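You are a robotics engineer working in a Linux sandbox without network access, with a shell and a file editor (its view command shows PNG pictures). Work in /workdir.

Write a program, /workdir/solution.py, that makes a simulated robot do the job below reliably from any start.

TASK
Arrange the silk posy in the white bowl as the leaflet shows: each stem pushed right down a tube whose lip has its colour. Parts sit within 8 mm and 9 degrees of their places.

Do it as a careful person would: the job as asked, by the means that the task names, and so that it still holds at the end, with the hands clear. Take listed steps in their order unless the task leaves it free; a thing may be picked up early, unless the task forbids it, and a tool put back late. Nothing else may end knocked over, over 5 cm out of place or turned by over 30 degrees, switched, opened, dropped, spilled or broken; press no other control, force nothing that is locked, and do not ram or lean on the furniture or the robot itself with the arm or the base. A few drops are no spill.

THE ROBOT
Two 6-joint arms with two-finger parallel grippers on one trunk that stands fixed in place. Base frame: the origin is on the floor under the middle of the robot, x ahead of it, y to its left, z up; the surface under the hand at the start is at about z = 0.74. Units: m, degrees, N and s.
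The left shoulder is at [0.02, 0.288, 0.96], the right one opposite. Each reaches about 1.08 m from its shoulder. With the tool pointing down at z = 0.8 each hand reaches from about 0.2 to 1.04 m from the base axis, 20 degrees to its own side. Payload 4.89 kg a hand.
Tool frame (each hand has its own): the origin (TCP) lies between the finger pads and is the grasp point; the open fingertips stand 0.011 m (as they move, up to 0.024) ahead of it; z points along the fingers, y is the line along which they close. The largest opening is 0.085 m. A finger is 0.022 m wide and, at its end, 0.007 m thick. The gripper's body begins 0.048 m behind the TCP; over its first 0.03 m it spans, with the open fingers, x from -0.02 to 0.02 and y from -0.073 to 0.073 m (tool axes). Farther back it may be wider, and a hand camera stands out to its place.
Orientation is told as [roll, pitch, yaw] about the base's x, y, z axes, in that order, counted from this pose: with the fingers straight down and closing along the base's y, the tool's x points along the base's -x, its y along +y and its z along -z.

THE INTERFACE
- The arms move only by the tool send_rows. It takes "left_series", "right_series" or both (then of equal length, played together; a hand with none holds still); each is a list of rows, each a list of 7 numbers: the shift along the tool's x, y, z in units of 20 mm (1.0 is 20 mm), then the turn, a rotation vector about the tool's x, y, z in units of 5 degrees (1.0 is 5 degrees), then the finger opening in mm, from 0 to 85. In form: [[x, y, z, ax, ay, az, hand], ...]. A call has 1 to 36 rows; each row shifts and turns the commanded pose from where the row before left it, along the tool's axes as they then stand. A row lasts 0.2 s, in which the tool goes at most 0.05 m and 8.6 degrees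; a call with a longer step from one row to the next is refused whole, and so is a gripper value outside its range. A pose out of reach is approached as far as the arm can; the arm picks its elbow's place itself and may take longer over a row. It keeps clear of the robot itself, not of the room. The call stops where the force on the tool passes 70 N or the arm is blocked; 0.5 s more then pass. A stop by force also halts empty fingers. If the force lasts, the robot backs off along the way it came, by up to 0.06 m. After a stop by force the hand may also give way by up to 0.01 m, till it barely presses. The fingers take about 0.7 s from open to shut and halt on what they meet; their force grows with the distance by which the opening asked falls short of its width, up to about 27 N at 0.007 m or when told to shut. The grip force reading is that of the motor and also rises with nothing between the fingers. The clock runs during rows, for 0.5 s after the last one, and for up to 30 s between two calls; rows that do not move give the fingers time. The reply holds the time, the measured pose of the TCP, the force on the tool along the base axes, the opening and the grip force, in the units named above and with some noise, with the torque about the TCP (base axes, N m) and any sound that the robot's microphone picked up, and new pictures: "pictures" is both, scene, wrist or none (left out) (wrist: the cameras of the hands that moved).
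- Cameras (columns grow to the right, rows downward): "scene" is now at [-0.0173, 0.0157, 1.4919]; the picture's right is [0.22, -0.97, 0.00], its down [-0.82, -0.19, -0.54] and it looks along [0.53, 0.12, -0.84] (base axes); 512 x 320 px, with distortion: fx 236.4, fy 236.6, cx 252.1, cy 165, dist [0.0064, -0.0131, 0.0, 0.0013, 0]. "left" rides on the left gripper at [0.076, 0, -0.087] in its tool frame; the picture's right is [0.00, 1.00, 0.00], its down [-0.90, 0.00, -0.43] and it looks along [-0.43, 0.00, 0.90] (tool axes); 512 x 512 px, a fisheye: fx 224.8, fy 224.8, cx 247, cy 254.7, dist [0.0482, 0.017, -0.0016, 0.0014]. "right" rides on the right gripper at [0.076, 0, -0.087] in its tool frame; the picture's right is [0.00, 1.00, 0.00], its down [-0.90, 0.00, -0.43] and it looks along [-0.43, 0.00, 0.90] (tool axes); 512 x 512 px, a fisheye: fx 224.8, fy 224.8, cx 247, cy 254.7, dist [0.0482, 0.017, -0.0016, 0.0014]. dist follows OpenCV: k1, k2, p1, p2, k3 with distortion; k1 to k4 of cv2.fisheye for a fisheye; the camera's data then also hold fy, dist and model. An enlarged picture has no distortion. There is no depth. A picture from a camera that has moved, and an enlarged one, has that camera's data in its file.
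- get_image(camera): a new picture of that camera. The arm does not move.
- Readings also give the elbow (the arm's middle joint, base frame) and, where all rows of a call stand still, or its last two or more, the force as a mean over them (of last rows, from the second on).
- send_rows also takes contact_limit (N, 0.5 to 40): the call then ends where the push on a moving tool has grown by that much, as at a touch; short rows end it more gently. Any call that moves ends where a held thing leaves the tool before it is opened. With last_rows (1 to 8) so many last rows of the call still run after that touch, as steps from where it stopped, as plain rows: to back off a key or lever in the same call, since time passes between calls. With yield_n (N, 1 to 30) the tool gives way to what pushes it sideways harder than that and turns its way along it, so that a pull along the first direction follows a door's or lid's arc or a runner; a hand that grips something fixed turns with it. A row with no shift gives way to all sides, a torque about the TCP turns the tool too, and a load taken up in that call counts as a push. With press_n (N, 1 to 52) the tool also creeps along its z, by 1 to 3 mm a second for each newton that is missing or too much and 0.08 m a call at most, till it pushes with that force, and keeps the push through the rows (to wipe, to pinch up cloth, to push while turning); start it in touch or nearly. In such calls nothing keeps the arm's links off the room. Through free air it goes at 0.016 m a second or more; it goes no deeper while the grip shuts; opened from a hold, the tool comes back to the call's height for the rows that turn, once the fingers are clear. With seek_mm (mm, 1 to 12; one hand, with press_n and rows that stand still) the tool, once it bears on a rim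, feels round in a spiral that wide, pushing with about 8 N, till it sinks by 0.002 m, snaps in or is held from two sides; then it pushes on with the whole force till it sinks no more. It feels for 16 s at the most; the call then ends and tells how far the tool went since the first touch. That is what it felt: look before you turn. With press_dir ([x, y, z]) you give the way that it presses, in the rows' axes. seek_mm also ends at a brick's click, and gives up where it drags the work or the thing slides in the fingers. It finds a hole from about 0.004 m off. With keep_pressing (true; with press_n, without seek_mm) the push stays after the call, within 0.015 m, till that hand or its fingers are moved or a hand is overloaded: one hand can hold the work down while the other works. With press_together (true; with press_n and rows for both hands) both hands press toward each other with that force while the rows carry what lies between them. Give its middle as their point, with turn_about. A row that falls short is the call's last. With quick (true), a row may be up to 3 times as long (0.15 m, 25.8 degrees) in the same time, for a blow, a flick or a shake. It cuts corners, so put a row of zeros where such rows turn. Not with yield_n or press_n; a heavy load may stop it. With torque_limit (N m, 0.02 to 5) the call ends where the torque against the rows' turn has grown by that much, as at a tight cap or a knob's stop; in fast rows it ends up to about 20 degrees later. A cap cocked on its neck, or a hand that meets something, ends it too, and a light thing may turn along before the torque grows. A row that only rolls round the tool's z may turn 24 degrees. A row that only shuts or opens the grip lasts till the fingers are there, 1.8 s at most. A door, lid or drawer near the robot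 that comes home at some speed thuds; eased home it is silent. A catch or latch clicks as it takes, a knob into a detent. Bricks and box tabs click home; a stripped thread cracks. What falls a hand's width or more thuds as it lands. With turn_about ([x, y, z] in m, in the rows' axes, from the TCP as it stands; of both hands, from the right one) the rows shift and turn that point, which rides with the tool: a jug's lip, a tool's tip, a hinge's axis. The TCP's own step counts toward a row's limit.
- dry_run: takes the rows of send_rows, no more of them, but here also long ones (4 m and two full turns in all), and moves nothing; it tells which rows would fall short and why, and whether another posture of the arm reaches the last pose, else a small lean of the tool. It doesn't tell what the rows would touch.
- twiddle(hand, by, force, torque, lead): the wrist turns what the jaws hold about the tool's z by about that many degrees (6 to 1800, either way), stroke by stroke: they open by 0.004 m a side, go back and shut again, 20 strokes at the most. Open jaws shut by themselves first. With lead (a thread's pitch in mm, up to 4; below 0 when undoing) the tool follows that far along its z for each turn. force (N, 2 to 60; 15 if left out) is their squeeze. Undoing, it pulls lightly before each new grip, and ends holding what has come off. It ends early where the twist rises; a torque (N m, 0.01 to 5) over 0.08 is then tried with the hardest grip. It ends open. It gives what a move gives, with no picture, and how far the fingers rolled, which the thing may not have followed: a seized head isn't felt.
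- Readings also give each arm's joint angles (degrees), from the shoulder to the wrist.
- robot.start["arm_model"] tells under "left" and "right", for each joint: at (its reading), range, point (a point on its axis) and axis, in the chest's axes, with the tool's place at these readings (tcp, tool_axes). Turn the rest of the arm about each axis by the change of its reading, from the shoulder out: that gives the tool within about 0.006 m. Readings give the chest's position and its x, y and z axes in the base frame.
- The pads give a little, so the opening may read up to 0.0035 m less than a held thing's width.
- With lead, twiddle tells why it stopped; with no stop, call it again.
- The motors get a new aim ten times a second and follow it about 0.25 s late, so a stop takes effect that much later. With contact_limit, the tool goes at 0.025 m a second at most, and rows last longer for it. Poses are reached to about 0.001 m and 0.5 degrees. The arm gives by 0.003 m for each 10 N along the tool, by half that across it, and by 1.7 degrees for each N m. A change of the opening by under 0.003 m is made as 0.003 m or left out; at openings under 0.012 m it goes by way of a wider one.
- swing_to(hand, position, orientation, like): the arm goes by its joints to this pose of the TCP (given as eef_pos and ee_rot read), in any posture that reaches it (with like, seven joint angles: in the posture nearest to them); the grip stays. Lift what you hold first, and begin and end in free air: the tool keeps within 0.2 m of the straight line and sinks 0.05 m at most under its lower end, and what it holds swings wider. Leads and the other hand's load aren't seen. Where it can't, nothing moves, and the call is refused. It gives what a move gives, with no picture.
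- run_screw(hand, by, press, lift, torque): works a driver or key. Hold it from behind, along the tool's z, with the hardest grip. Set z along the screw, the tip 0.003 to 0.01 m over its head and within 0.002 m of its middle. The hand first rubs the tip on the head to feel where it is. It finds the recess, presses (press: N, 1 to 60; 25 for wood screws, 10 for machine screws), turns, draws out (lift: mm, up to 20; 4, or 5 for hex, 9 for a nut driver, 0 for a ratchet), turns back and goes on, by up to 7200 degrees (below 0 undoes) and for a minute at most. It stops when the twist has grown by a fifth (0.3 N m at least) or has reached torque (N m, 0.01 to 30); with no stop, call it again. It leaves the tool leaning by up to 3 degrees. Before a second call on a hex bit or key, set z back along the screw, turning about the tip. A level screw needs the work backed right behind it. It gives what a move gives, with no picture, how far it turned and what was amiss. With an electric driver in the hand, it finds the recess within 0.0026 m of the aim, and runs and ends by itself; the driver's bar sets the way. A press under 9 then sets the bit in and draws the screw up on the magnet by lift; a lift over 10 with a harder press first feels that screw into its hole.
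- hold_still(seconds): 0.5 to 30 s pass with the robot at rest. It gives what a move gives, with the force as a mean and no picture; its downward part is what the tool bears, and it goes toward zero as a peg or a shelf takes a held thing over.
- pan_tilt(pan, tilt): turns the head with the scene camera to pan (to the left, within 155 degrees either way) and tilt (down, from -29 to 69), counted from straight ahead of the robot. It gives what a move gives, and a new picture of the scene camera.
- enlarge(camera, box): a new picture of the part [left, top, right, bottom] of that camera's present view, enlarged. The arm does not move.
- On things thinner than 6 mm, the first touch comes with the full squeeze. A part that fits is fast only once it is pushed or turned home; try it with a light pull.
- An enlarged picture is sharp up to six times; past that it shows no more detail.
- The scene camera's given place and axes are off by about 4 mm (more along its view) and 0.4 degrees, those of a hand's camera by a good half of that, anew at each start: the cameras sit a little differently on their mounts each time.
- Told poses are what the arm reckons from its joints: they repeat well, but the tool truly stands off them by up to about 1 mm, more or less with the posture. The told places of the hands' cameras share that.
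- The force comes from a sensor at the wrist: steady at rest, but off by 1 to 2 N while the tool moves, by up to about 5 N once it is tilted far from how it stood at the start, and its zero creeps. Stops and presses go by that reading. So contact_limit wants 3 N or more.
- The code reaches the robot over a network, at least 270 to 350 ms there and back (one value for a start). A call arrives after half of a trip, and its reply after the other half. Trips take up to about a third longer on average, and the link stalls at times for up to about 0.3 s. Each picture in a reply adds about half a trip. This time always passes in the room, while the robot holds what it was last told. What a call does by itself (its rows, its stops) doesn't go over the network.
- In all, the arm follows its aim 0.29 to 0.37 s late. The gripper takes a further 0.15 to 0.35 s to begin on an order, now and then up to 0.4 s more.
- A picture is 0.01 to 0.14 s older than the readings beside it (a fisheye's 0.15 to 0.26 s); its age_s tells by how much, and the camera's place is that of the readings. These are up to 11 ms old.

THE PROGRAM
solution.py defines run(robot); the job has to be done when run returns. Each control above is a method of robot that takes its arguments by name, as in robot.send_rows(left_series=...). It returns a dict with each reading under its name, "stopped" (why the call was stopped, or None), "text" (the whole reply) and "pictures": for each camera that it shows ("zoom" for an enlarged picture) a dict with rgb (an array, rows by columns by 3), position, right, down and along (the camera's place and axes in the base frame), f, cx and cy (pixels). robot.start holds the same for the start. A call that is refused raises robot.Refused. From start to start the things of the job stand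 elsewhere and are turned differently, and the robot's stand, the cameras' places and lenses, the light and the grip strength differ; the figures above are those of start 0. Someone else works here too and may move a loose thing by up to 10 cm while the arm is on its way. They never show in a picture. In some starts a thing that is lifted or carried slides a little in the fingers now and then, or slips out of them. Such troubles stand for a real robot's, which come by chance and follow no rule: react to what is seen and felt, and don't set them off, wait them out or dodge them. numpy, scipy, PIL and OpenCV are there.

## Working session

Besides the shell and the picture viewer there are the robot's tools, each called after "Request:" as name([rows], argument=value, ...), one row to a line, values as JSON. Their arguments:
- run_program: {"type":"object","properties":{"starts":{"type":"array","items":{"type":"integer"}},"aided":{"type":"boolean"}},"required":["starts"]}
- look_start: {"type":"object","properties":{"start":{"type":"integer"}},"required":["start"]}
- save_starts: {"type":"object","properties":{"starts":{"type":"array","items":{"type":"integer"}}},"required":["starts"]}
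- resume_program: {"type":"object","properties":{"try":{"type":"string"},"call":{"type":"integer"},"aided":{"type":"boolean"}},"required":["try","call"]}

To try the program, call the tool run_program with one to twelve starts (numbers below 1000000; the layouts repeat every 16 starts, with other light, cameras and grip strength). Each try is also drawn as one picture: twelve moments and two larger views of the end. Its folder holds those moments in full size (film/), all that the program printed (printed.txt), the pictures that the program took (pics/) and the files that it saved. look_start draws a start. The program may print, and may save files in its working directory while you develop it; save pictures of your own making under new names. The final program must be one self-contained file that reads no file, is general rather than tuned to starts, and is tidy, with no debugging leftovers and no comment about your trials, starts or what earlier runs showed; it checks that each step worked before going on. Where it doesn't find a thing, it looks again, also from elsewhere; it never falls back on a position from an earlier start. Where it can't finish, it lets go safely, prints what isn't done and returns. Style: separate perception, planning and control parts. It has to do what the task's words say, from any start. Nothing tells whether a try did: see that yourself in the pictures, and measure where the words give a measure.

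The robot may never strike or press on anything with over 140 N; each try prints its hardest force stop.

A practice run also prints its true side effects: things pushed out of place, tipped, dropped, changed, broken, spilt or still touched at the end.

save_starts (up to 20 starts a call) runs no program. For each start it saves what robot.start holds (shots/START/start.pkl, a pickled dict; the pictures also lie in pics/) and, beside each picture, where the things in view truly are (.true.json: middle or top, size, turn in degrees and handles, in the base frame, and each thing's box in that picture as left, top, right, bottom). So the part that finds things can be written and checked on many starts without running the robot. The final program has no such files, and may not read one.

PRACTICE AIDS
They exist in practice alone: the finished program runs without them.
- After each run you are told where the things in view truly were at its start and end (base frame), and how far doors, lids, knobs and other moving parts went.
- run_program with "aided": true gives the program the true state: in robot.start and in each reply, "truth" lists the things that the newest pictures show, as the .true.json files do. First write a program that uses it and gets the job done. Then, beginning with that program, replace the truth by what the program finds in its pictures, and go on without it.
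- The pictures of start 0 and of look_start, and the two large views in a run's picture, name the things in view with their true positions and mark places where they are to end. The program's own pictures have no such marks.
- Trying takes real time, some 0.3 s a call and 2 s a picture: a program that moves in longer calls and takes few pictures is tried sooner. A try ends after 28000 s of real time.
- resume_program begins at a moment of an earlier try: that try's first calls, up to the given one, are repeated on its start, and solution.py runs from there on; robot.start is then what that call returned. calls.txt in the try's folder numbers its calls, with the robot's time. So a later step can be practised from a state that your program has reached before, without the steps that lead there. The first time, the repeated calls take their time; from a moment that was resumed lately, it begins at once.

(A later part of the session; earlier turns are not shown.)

View /workdir/v/o0.png

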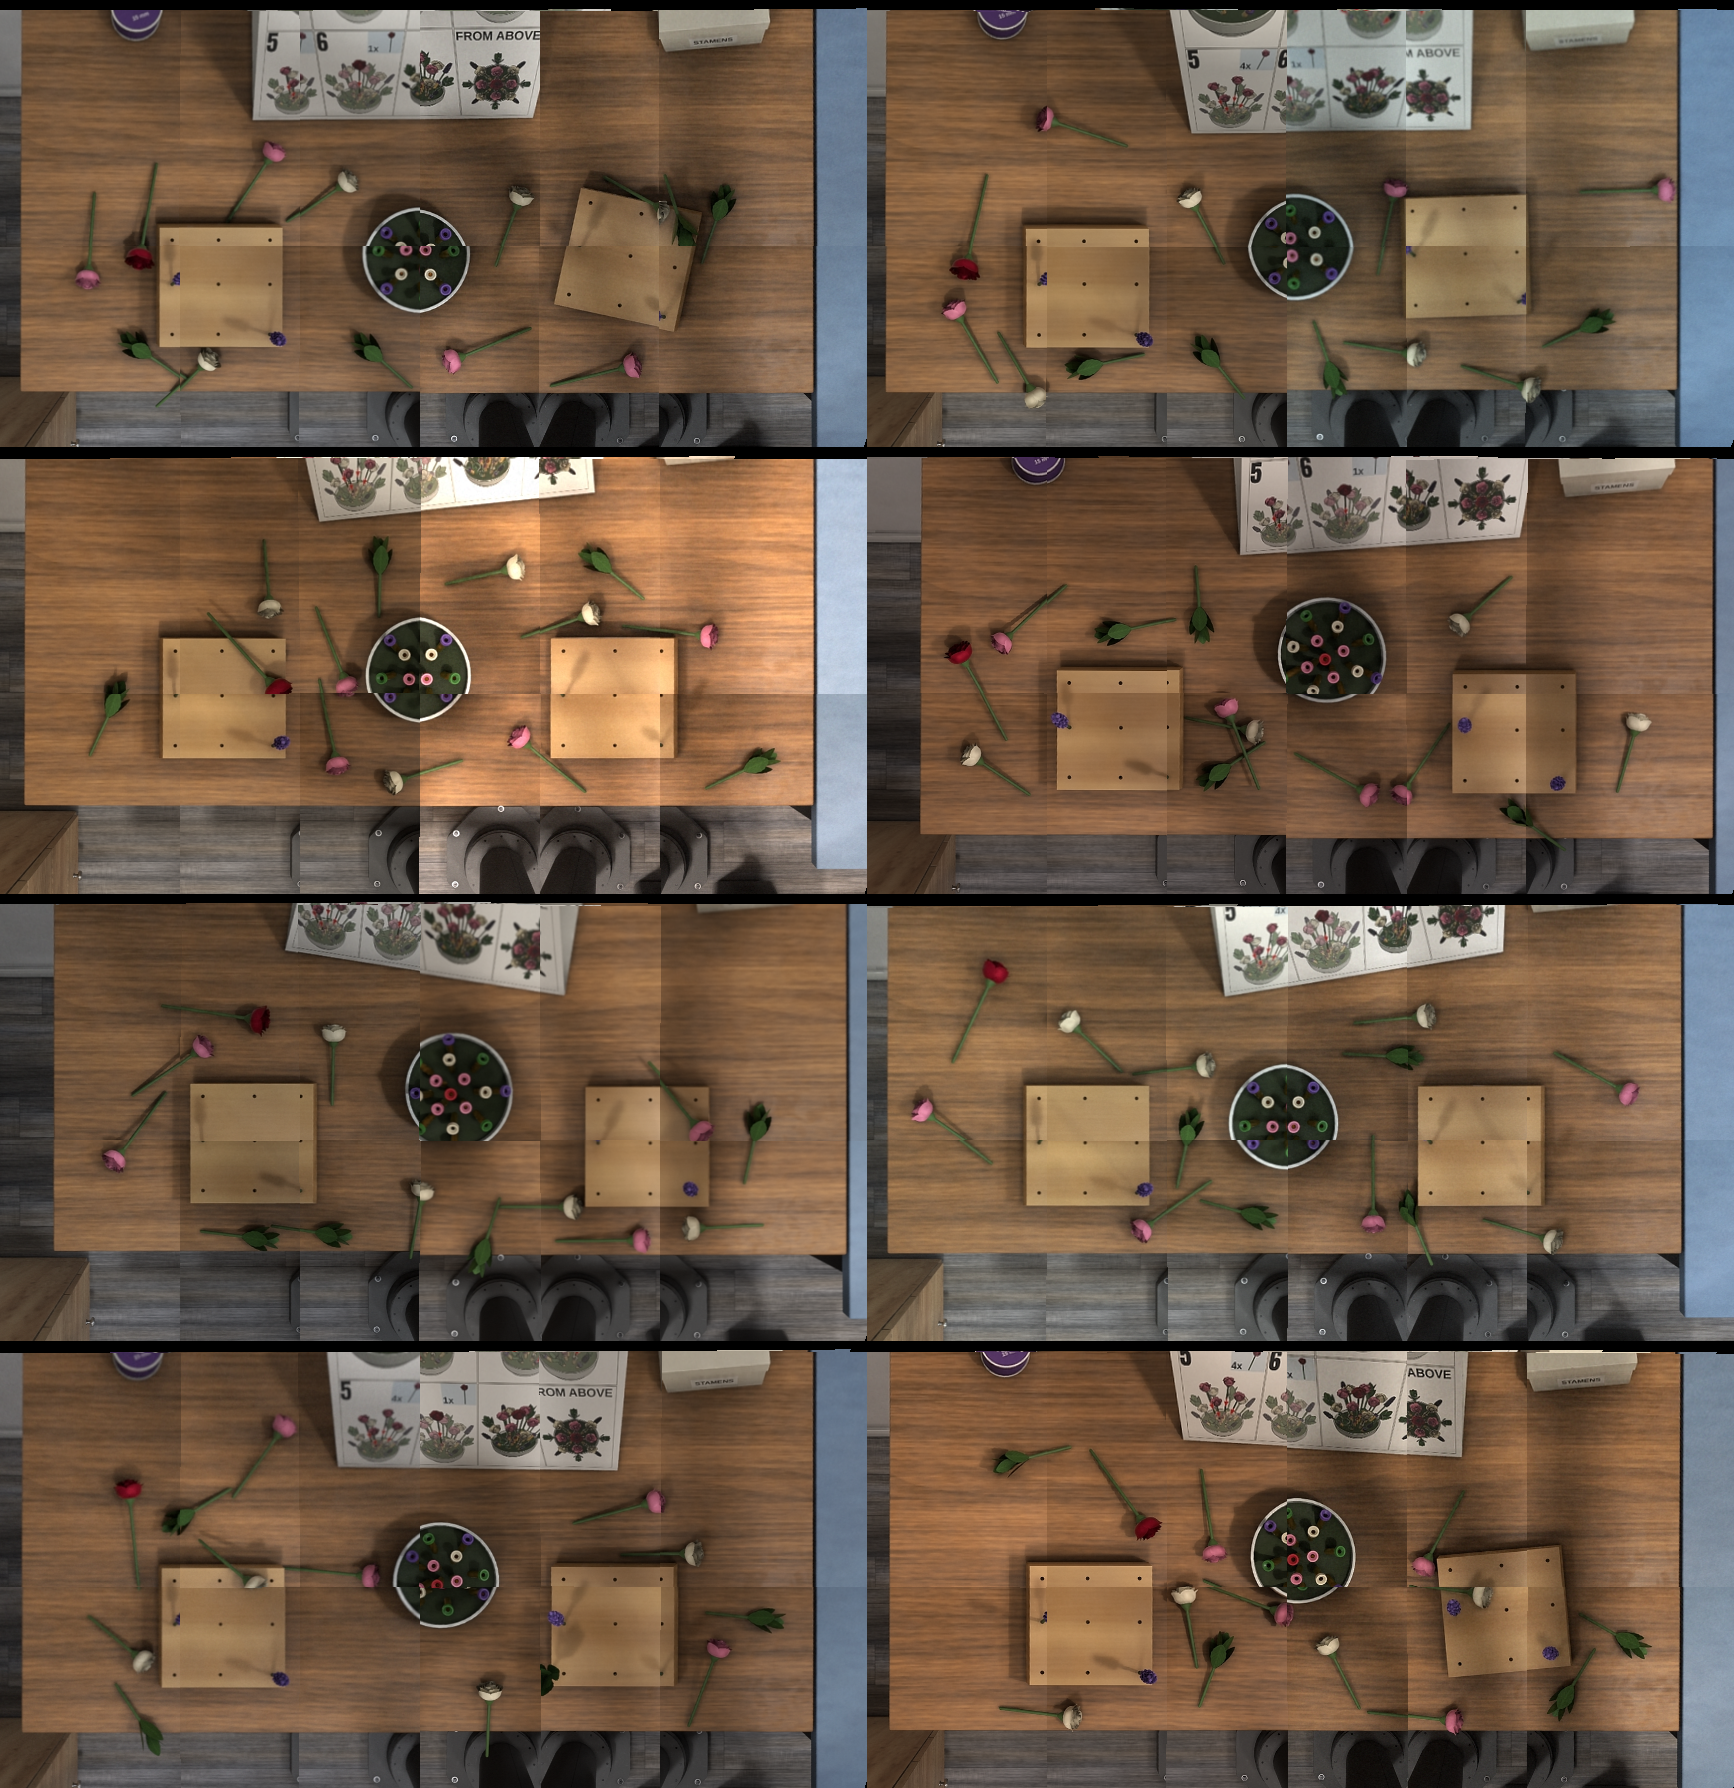

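View /workdir/v/o1.png

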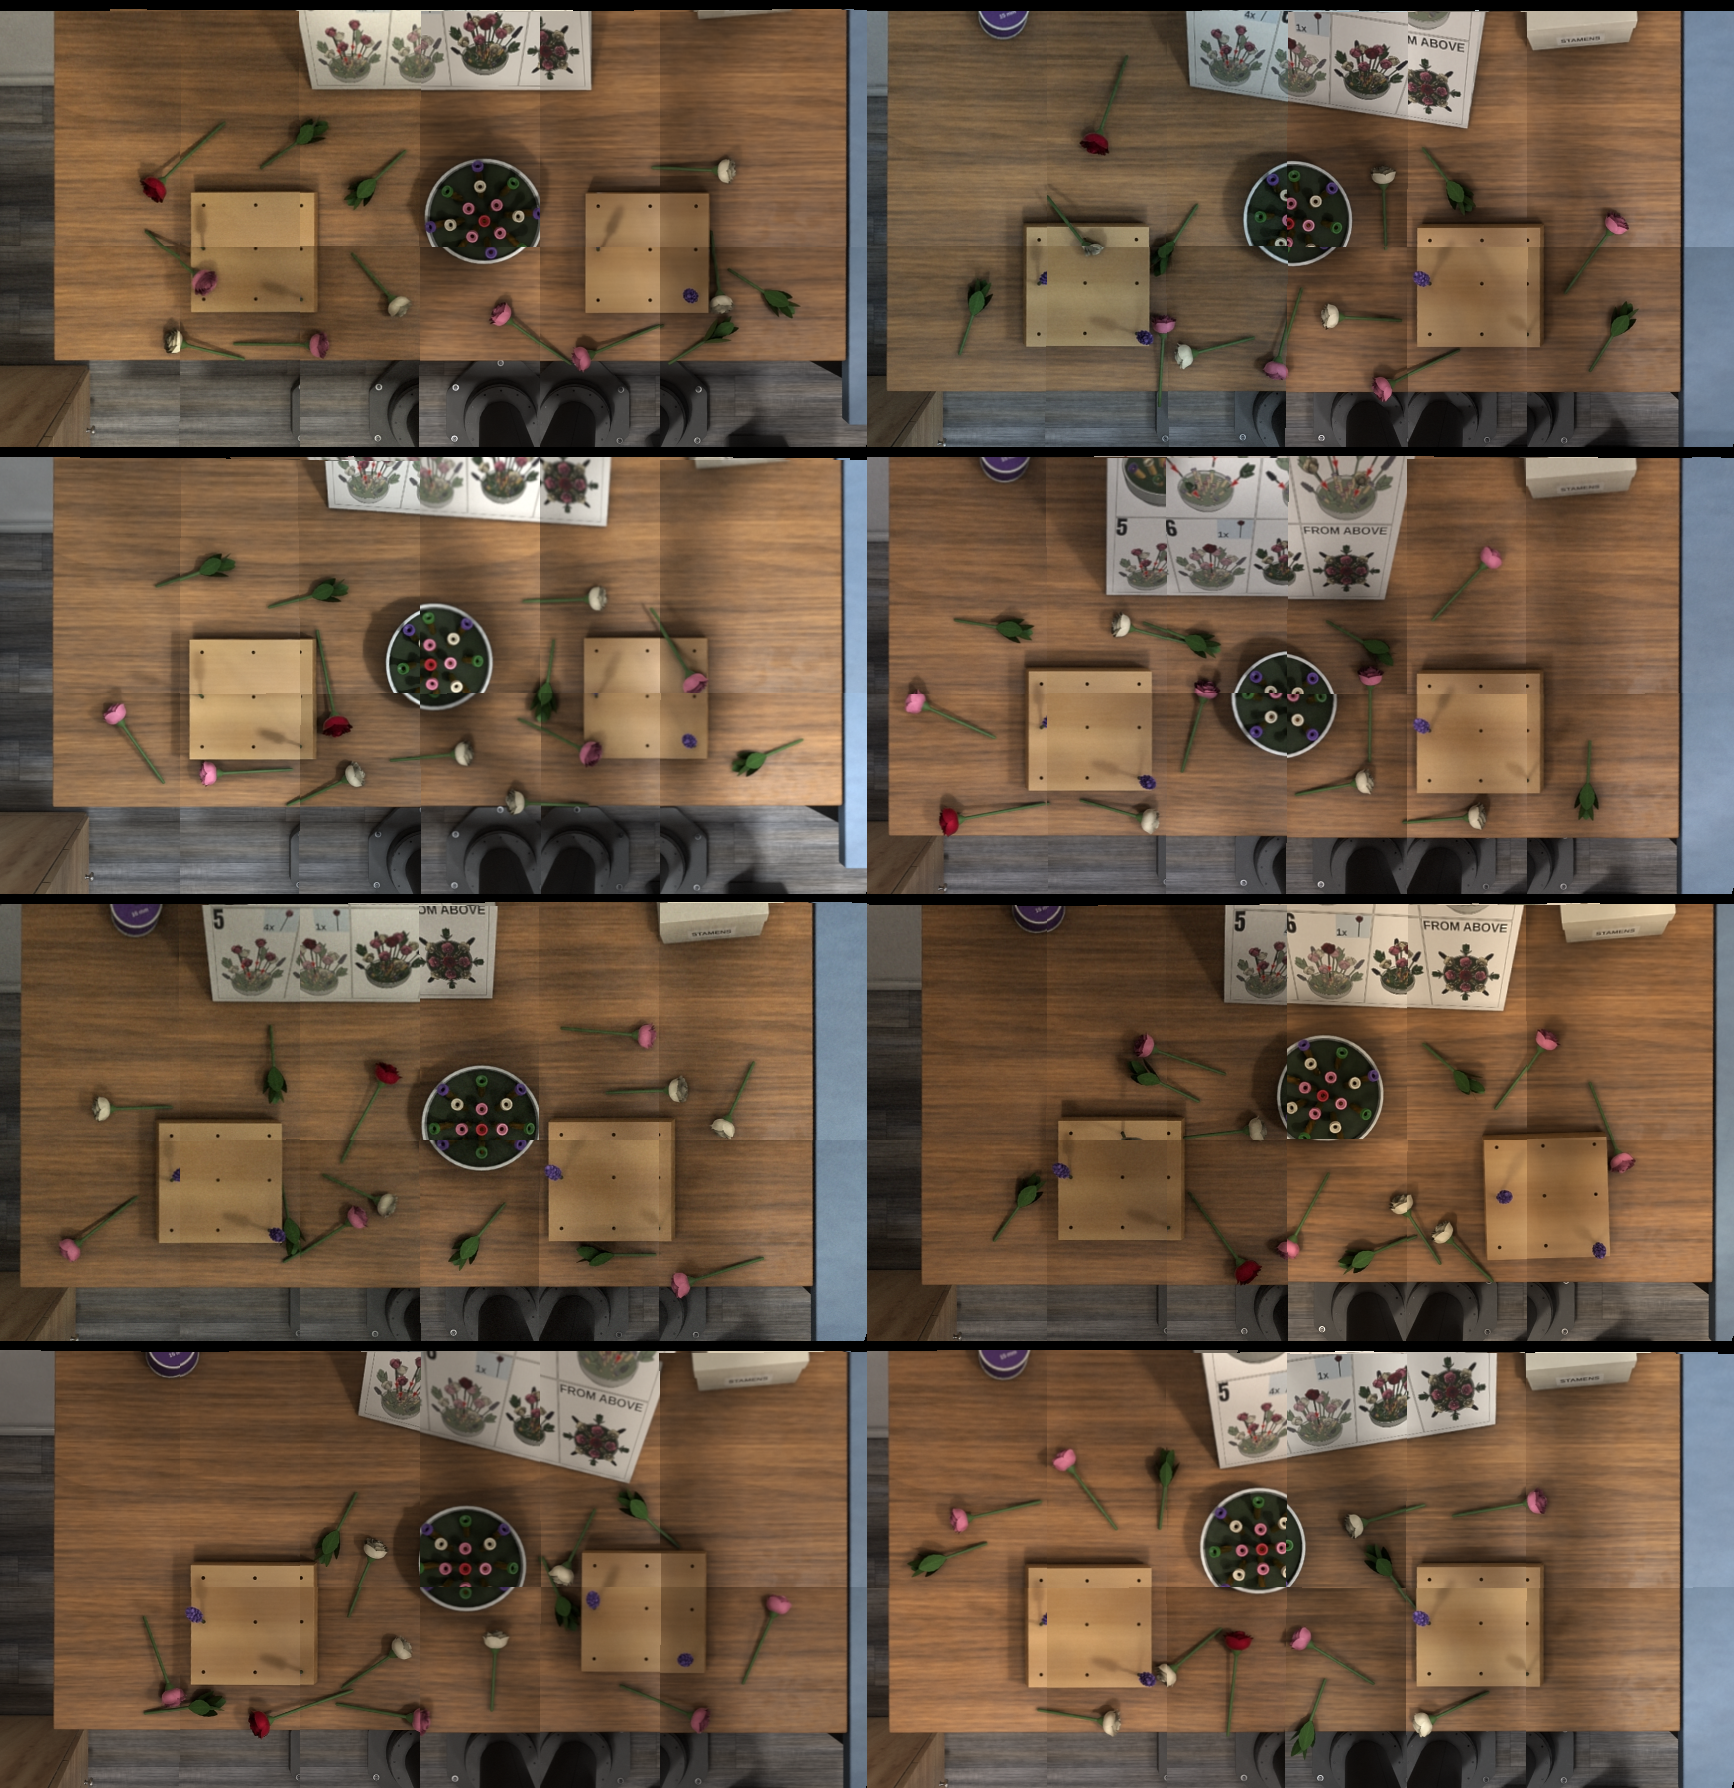

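```bash
cd /workdir && ls -la && cat base.py
```

```text
total 88
drwxr-xr-x  8 agent agent 4096 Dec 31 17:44 .
drwxr-xr-x 22 root  root  4096 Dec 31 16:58 ..
-rw-r--r--  1 agent agent 4525 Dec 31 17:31 base.py
drwxr-xr-x  2 agent agent 4096 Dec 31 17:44 data
-rw-r--r--  1 agent agent 1550 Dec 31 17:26 exp1.py
-rw-r--r--  1 agent agent 3286 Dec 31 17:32 exp2.py
-rw-r--r--  1 agent agent 5248 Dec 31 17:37 exp3.py
-rw-r--r--  1 agent agent 1087 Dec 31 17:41 exp4.py
-rw-r--r--  1 agent agent 1439 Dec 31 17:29 fitbowl.py
-rw-r--r--  1 agent agent 3133 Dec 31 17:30 fitbowl2.py
-rw-r--r--  1 agent agent  746 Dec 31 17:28 mont.py
drwxr-xr-x  2 agent agent 4096 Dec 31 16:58 pics
drwxr-xr-x 22 agent agent 4096 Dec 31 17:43 runs
drwxr-xr-x 18 agent agent 4096 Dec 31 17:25 shots
-rw-r--r--  1 agent agent 5632 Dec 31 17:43 solution.py
drwxr-xr-x  3 agent agent 4096 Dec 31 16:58 start0
-rw-r--r--  1 agent agent 1113 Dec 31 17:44 t.py
drwxr-xr-x  2 agent agent 4096 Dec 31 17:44 v
import numpy as np, pickle, time, cv2
from scipy.spatial.transform import Rotation as Rot
UP=np.array([0,0,1.])
R0=np.diag([-1.,1.,-1.])
def rot_of(rpy): return Rot.from_euler('xyz',rpy,degrees=True).as_matrix()@R0
def unit(v): v=np.asarray(v,float); return v/np.linalg.norm(v)
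def frame(z,x):
    z=unit(z); y=unit(np.cross(z,x)); return np.column_stack([np.cross(y,z),y,z])
def turn(axis,deg): return Rot.from_rotvec(unit(axis)*np.radians(deg)).as_matrix()
class Kin:
    def __init__(s,m,chest):
        k=[0,1,3,4,5,6]
        P=np.array(m['point'])[k]+chest; A=np.array(m['axis'])[k]; s.q0=np.array(m['at'])[k]; s.range=np.array(m['range'])[k]
        tcp=np.array(m['tcp'])+chest; R=np.array(m['tool_axes']).T
        s.base=P[0]; n=A[1]; 
        fl=lambda v: np.linalg.norm(v-(v@n)*n)
        s.upper=fl(P[2]-P[1]); s.fore=fl(P[3]-P[2]); s.tool=(tcp-P[4])@R[:,2]; w=tcp-s.tool*R[:,2]
        s.wrist=np.linalg.norm(w-P[4]); s.off=(w-s.base)@n
        s.th0=s.angles(tcp,R); a6=unit(np.cross(R[:,2],n))
        s.sign=np.sign([A[0]@UP,A[1]@n,A[2]@n,A[3]@n,A[4]@a6,A[5]@R[:,2]])
    def angles(s,p,R):
        z=R[:,2]; w=p-s.tool*z-s.base
        phi=np.arctan2(w[1],w[0])-np.arcsin(s.off/np.hypot(w[0],w[1]))
        e=np.array([np.cos(phi),np.sin(phi),0]); n=np.cross(UP,e); a=unit(np.cross(z,n)); k=w-s.wrist*a
        r,h=k@e,k[2]; c=(r*r+h*h-s.upper**2-s.fore**2)/(2*s.upper*s.fore)
        if abs(c)>1: return None
        b=np.arccos(c); sh=np.arctan2(r,h)-np.arctan2(s.fore*np.sin(b),s.upper+s.fore*c)
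        w1=np.pi/2-np.arctan2(a[2],a@e)-sh-b
        return np.degrees([phi,sh,b,w1,np.arcsin(z@n),np.arctan2(R[:,1]@a,-R[:,0]@a)])
    def ik(s,p,R):
        th=s.angles(p,R)
        if th is None: return None
        q=s.q0+s.sign*(th-s.th0); q[5]=(q[5]+180)%360-180; return q
class Arm:
    def __init__(s,robot,side,model=None):
        s.r=robot; s.side=side; s.gap=85.; s.read(robot.start); s.kin=Kin((model or robot.start['arm_model'])[side],np.array(robot.start['chest position']))
        s.gap=min(85.,round(robot.start[side+'_finger_gap']*1000)); 
        if robot.start[side+'_finger_force']>5: s.gap=0.
    def read(s,rep):
        s.rep=rep
        s.p=np.array(rep[s.side+'_eef_pos'],float); s.R=rot_of(rep[s.side+'_ee_rot']); s.F=np.array(rep[s.side+'_contact_force'])
    def rows(s,p,R,step=0.045,ang=8.):
        qa,qb=s.kin.ik(s.p,s.R),s.kin.ik(p,R); za,zb=s.R[:,2],R[:,2]
        def pose(t):
            z=unit(za+(zb-za)*t); pt=s.p+(p-s.p)*t; Rt=frame(z,[1,0,0]); q=s.kin.ik(pt,Rt)
            return pt,Rt@turn(UP,s.kin.sign[5]*(qa[5]+(qb[5]-qa[5])*t-q[5]))
        n=int(max(1,np.ceil(np.linalg.norm(p-s.p)/step)))
        while True:
            ps=[(s.p,s.R)]+[pose(i/n) for i in range(1,n+1)]
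            rows=[[float(v) for v in list(Ra.T@(pb-pa)/0.02)+list(np.degrees(Rot.from_matrix(Ra.T@Rb).as_rotvec())/5)+[s.gap]] for (pa,Ra),(pb,Rb) in zip(ps,ps[1:])]
            if max(np.linalg.norm(r[3:6]) for r in rows)*5<=ang: return rows
            n+=1
    def go(s,p,R=None,gap=None,step=0.045,ang=8.,still=0,tag='',**kw):
        if R is None: R=s.R
        if gap is not None: s.gap=gap
        p=np.array(p,float)
        rows=s.rows(p,R,step,ang)+[[0,0,0,0,0,0,s.gap]]*still
        while rows:
            rep=s.r.send_rows(**{s.side+'_series':rows[:36]},**kw); rows=rows[36:]
            s.read(rep)
            if rep['stopped']: print('STOP',rep['stopped']); break
        print(tag,s.side,'err mm',np.round((s.p-p)*1000,1),'deg',np.round(np.degrees(Rot.from_matrix(R@s.R.T).as_rotvec()),1),'F',rep[s.side+'_contact_force'],'gap',rep[s.side+'_finger_gap'],rep[s.side+'_finger_force'],'q',rep[s.side+'_joint angles'],'t',rep['t'])
        return rep
    def grip(s,gap,n=1,**kw):
        s.gap=gap
        rep=s.r.send_rows(**{s.side+'_series':[[0,0,0,0,0,0,gap]]*n},**kw); s.read(rep)
        print('grip',s.side,gap,'->',rep[s.side+'_finger_gap'],rep[s.side+'_finger_force'],'F',rep['left_contact_force'],rep['right_contact_force'],rep['stopped'],rep.get('sound'),'t',rep['t'])
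        return rep
LOG=[]
def keep(name,rep):
    LOG.append((name,dict(rep))); pickle.dump(LOG,open('log.pkl','wb'))
def ray(d,uv):
    x=(np.array(uv,float)-[d['cx'],d['cy']])/d['f']
    if d.get('model')=='fisheye':
        x=cv2.fisheye.undistortPoints(x.reshape(1,1,2),np.eye(3),np.array(d['dist']))[0,0]
    return unit(x[0]*np.array(d['right'])+x[1]*np.array(d['down'])+np.array(d['along']))
def onz(d,uv,z):
    r=ray(d,uv); return np.array(d['position'])+r*(z-d['position'][2])/r[2]
```

```bash
cd /workdir && cat exp2.py && cat exp4.py && cat fitbowl2.py && cat t.py && cat mont.py
```

```text
B=np.array([0.503,0.174,0])
def tube(r,z,t,a):
    a=np.radians(a); t=np.radians(t); e=np.array([np.cos(a),np.sin(a),0]); return B+e*r+UP*z, e*np.sin(t)+UP*np.cos(t)
def show(rep,near):
    for t in rep.get('truth',[]):
        if np.linalg.norm(np.array(t['centre'])-near)<0.09: print('   ',t['name'],t['centre'],t['yaw'],t['tilt'])
def zoom(robot,side,box=[127,100,367,340]): return robot.enlarge(camera=side,box=box)
def transfer(robot,L,Rr,tip,top,sg,sh,lip,ax,alpha,length):
    u=unit(top-tip); g=tip+u*sg; RA=frame(-UP,-u); pA=np.array([g[0],g[1],0.767])
    L.go(pA+UP*0.2,RA,gap=22); L.go(pA+UP*0.04,still=2); zoom(robot,'left'); L.go(pA,step=0.01); L.grip(0,2)
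    L.go(pA+UP*0.2,still=2,pictures='wrist')
    tipA=RA.T@(tip-pA); uA=RA.T@u
    H=np.array([0.40,0.0,0.95]); RH=frame([0,-1,-1],[0,1,-1]); L.go(H,RH,still=2)
    tipW=L.p+L.R@tipA; uW=L.R@uA; head=tipW+uW*sh
    m=unit(np.cross(L.R[:,2],uW)); m=m*np.sign(-m[0]); a=np.radians(alpha)
    RB=frame(-uW*np.cos(a)-m*np.sin(a),m)
    Rr.go(head-RB[:,2]*0.08,RB,gap=60,still=2,pictures='both'); zoom(robot,'right')
    Rr.go(head-RB[:,2]*0.003,step=0.02,still=2); zoom(robot,'right',[127,150,367,390]); Rr.grip(0,2); zoom(robot,'right',[127,150,367,390])
    tipB=Rr.R.T@(tipW-Rr.p); uB=Rr.R.T@uW
    L.grip(30,2); L.go(L.p-L.R[:,2]*0.08,still=2); show(zoom(robot,'left'),head); print('predicted centre',tipW+uW*length/2); zoom(robot,'right')
    L.go([0.42,0.42,1.05],rot_of([0,0,0]))
    insert(robot,Rr,tipB,uB,lip,ax,length)
def insert(robot,A,tipB,uB,lip,ax,length):
    m=unit(np.cross(np.cross(ax,UP),ax)); R=frame(-ax,m)@frame(-uB,[1,0,0]).T
    p=lip-R@tipB
    A.go(p+ax*0.02+UP*0.1,R); A.go(p+ax*0.012,still=2,pictures='both'); show(zoom(robot,A.side),lip); print('predicted centre',lip+ax*(0.012+length/2))
    for i in range(8):
        rep=A.go(p-ax*(0.008*i),step=0.004,contact_limit=12,still=2,tag='ins%d'%i); print('     along',round(A.F@ax,1),'depth',round((p-A.p)@ax*1000,1),rep['text'][-150:].split('head pan')[1])
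        if rep['stopped']: break
    show(zoom(robot,A.side),lip)
    A.grip(min(85,rep[A.side+'_finger_gap']*1000+14),3); A.go(A.p-A.R[:,2]*0.07,still=2,pictures='both'); show(zoom(robot,A.side),lip)
    A.go(A.p+UP*0.1)
def run(robot):
    L=Arm(robot,'left'); Rr=Arm(robot,'right')
    for gap in (0,22):
        L.go([0.66,0.15,0.80],rot_of([0,0,0]),gap=gap,still=3); L.go([0.66,0.15,0.75],step=0.002,contact_limit=5); print('touch',gap,L.p,L.F); L.go([0.66,0.15,0.80])
    L.go([0.6,0.15,1.0])
    transfer(robot,L,Rr,np.array([0.305,0.176,0.7425]),np.array([0.382,0.273,0.761]),0.05,0.098,*tube(0.0617,0.809,35,-90),25,0.122)
    Rr.go([0.45,-0.3,1.1],rot_of([0,0,0]))
    transfer(robot,L,Rr,np.array([0.398,0.003,0.7425]),np.array([0.347,0.136,0.762]),0.08,0.130,*tube(0.026,0.813,15,180),0,0.145)
    h=np.array([0.519,-0.071,0.848]); a=np.radians(30); RB=frame([0,-np.sin(a),-np.cos(a)],[0,1,0])
    Rr.go(h-RB[:,2]*0.15,RB,gap=40); Rr.go(h-RB[:,2]*0.06,still=2); zoom(robot,'right'); Rr.go(h,step=0.02,still=2); Rr.grip(0,2); zoom(robot,'right')
    tipB=Rr.R.T@(np.array([0.519,-0.071,0.748])-Rr.p); uB=Rr.R.T@UP
    for i in range(1,6): Rr.go(h+UP*0.008*i,step=0.004,still=2,tag='pull')
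    Rr.go(h+UP*0.15)
    insert(robot,Rr,tipB,uB,*tube(0.0714,0.808,37,-45),0.119)
def run(robot):
    A={s:Arm(robot,s) for s in ('left','right')}
    B=np.array([t for t in robot.start['truth'] if t['name']=='posy bowl'][0]['centre']); B[2]=0.81
    def snap(a,name,box):
        rep=robot.enlarge(camera=a.side,box=box); rep=dict(rep); rep['side']=a.side; rep['tcp']=a.p; rep['R']=a.R; rep['reply']={k:v for k,v in a.rep.items() if k!='pictures'}; LOG.append((name,rep))
    V=rot_of([0,0,0])
    for side,sg,ys in (('right',-1,(-0.28,-0.1,0.08)),('left',1,(0.26,0.44,0.62))):
        a=A[side]; o=A['left' if side=='right' else 'right']
        if side=='right': o.go([0.5,0.55,1.07],V)
        for x,y in [(0.42,y) for y in ys[::-sg]]+[(0.62,y) for y in ys[::sg]]:
            a.go([x+0.076,y,1.06],V,gap=85,still=1); snap(a,'survey',[127,35,367,280])
        for yaw,tilt,dist in ((0,0,0.26),(-sg*100,0,0.18),(sg*70,0,0.18),(0,20,0.18)):
            R=rot_of([0,-tilt,yaw]); cam=B-dist*(R@unit([-0.2,0,1])); a.go(cam-R@[0.076,0,-0.087],R,still=2); snap(a,'calib',[127,80,367,300])
        a.go([0.45,0.16+sg*0.42,1.07],V)
    pickle.dump(LOG,open('log.pkl','wb'))
from fitbowl import *
from scipy.optimize import minimize
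names=['green','purple','cream','pink','red']
S=3
def labels(im):
    im=cv2.resize(cv2.GaussianBlur(im,(0,0),0.6),None,fx=S,fy=S,interpolation=cv2.INTER_CUBIC)
    b,g,r=[im[...,i].astype(float)+3 for i in range(3)]
    L=np.zeros(im.shape[:2],np.uint8)
    L[(g>1.35*r)&(g>1.35*b)&(g>34)]=1
    L[(b>1.3*g)&(b>r)]=2
    L[(r>1.3*g)&(b>1.0*g)&(r>b)]=4
    L[(r>2.7*g)]=5
    L[(r>1.7*b)&(g>1.45*b)&(r>1.05*g)&(r<1.6*g)]=6
    L[(r>1.0*g)&(r<1.15*g)&(g>1.08*b)&(g<1.35*b)&(g>60)]=3
    return L
for d in views: d['L']=labels(d['im'])
th=np.linspace(0,2*np.pi,24,endpoint=False)
x0=dict(x=.503,y=.174,yaw=0.,gr=.066,gz=.808,gt=42,pr=.074,pz=.808,pt=45,cr=.044,cz=.813,ct=28,kr=.026,kz=.815,kt=17,rz=.818,R=.0078,H=.005,Rt=.0045,foam=.78)
for i in range(4):
    for a in 'xy': x0[f'r{a}{i}']=0.
x0['dx']=0;x0['dy']=0
keys=list(x0); sc=np.array([1. if k in('gt','pt','ct','kt') else 0.3 if k=='yaw' else 0.0005 if k in ('R','H','Rt') else 0.001 for k in keys])
def tubes(p):
    out=[]
    for lab,(k,a0) in enumerate([('g',0),('p',45),('c',45),('k',0)]):
        for i in range(4):
            a=np.radians(p['yaw']+a0+90*i); e=np.array([np.cos(a),np.sin(a),0]); t=np.radians(p[k+'t'])
            out.append((lab+1,np.array([p['x'],p['y'],p[k+'z']])+e*p[k+'r'],e*np.sin(t)+np.array([0,0,np.cos(t)])))
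    out.append((5,np.array([p['x'],p['y'],p['rz']]),np.array([0,0,1.])))
    return out
def circ(c,ax,r):
    u=np.cross(ax,[.3,1,0.]);u/=np.linalg.norm(u);v=np.cross(ax,u)
    return c+r*(np.outer(np.cos(th),u)+np.outer(np.sin(th),v))
def render(p,i):
    d=views[i]; L=np.zeros_like(d['L']); items=[]
    for lab,c,ax in tubes(p):
        dist=np.linalg.norm(c-d['position'])
        items.append((dist,lab,np.vstack([circ(c,ax,p['R']),circ(c-ax*p['H'],ax,p['R'])])))
        top=circ(c-ax*p['H'],ax,p['Rt']); bot=top-ax*((top[:,2:]-p['foam'])/ax[2])
        items.append((dist+0.012,6,np.vstack([top,bot])))
    for _,lab,X in sorted(items,key=lambda t:-t[0]):
        uv=proj(d,X,np.array([p['dx'],p['dy'],0]),np.array([p[f'rx{i}'],p[f'ry{i}'],0]))
        h=cv2.convexHull((((uv+.5)*S-.5)*16).astype(np.int32))
        cv2.fillConvexPoly(L,h,int(lab),8,4)
    return L
def cost(v):
    p=dict(zip(keys,np.array([x0[k] for k in keys])+v*sc))
    return sum(np.count_nonzero(render(p,i)!=views[i]['L']) for i in range(4))+20*np.sum(v[20:]**2)
v=np.zeros(len(keys)); best=cost(v)
for st in [2,1,1,.5,.5,.25,.25,.12]:
    for j in range(len(v)):
        for sg in (1,-1):
            while True:
                w=v.copy(); w[j]+=sg*st; c=cost(w)
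                if c<best: v,best=w,c
                else: break
    print(st,best,flush=True)
p=dict(zip(keys,np.array([x0[k] for k in keys])+v*sc)); print({k:round(float(a),4) for k,a in p.items()})
o=[]
for i in (0,2):
    im=cv2.resize((255*(views[i]['im']/255.)**0.6).astype(np.uint8),None,fx=S,fy=S,interpolation=cv2.INTER_CUBIC); L=render(p,i)
    e=cv2.morphologyEx(L,cv2.MORPH_GRADIENT,np.ones((2,2)))>0; im[e]=(255,255,0); o.append(im[(380,830)[i//2]:(1300,1350)[i//2],250:1300])
cv2.imwrite('v/a.png',np.vstack(o))
from base import *
def ortho(views,z,res=0.0015):
    xs=np.arange(0.22,0.95,res); ys=np.arange(-0.5,0.8,res)
    Y,X=np.meshgrid(ys[::-1],xs[::-1]); P=np.dstack([X,Y,X*0+z]); best=np.full(X.shape,9.); out=np.zeros(X.shape+(3,),np.uint8)
    for d in views:
        c=(P-d['position'])@np.array([d['right'],d['down'],d['along']]).T
        u=c[...,0]/c[...,2]*d['f']+d['cx']; v=c[...,1]/c[...,2]*d['f']+d['cy']
        im=cv2.remap(d['rgb'],u.astype('f4'),v.astype('f4'),cv2.INTER_LINEAR)
        dist=np.hypot(X-d['position'][0],Y-d['position'][1]); ok=(u>0)&(u<511)&(v>0)&(v<511)&(dist<best)
        out[ok]=im[ok]; best[ok]=dist[ok]
    return out[...,::-1]
if __name__=='__main__':
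  for g in range(2):
    o=[]
    for s in range(g*8,g*8+8):
        log=pickle.load(open(f'data/survey{s}.pkl','rb')); im=ortho([r['pictures']['zoom'] for n,r in log if n=='survey'],0.755).copy(); cv2.putText(im,str(s),(5,25),0,1,(0,255,255),2); o.append(im[40:])
    cv2.imwrite(f'v/o{g}.png',np.vstack([np.hstack(o[i:i+2]) for i in range(0,8,2)]))
  print({k:v for k,v in log[0][1]['pictures']['zoom'].items() if k!='rgb'})
import sys,cv2,numpy as np
def mont(out,files,cols=3,size=512,rot=False):
    ims=[]
    for f in files:
        im=cv2.imread(f) if isinstance(f,str) else f
        if rot: im=im[::-1,::-1]
        s=size/max(im.shape[:2]); im=cv2.resize(im,None,fx=s,fy=s,interpolation=cv2.INTER_CUBIC if s>1 else cv2.INTER_AREA)
        c=np.zeros((size,size,3),np.uint8); c[:im.shape[0],:im.shape[1]]=im[:size,:size]
        if isinstance(f,str): cv2.putText(c,f.split('/')[-1],(4,14),0,0.5,(0,255,255),1)
        ims.append(c)
    while len(ims)%cols: ims.append(ims[0]*0)
    cv2.imwrite(out,np.vstack([np.hstack(ims[i:i+cols]) for i in range(0,len(ims),cols)]))
if __name__=='__main__':
    mont(sys.argv[1],sys.argv[4:],int(sys.argv[2]),int(sys.argv[3]))
```

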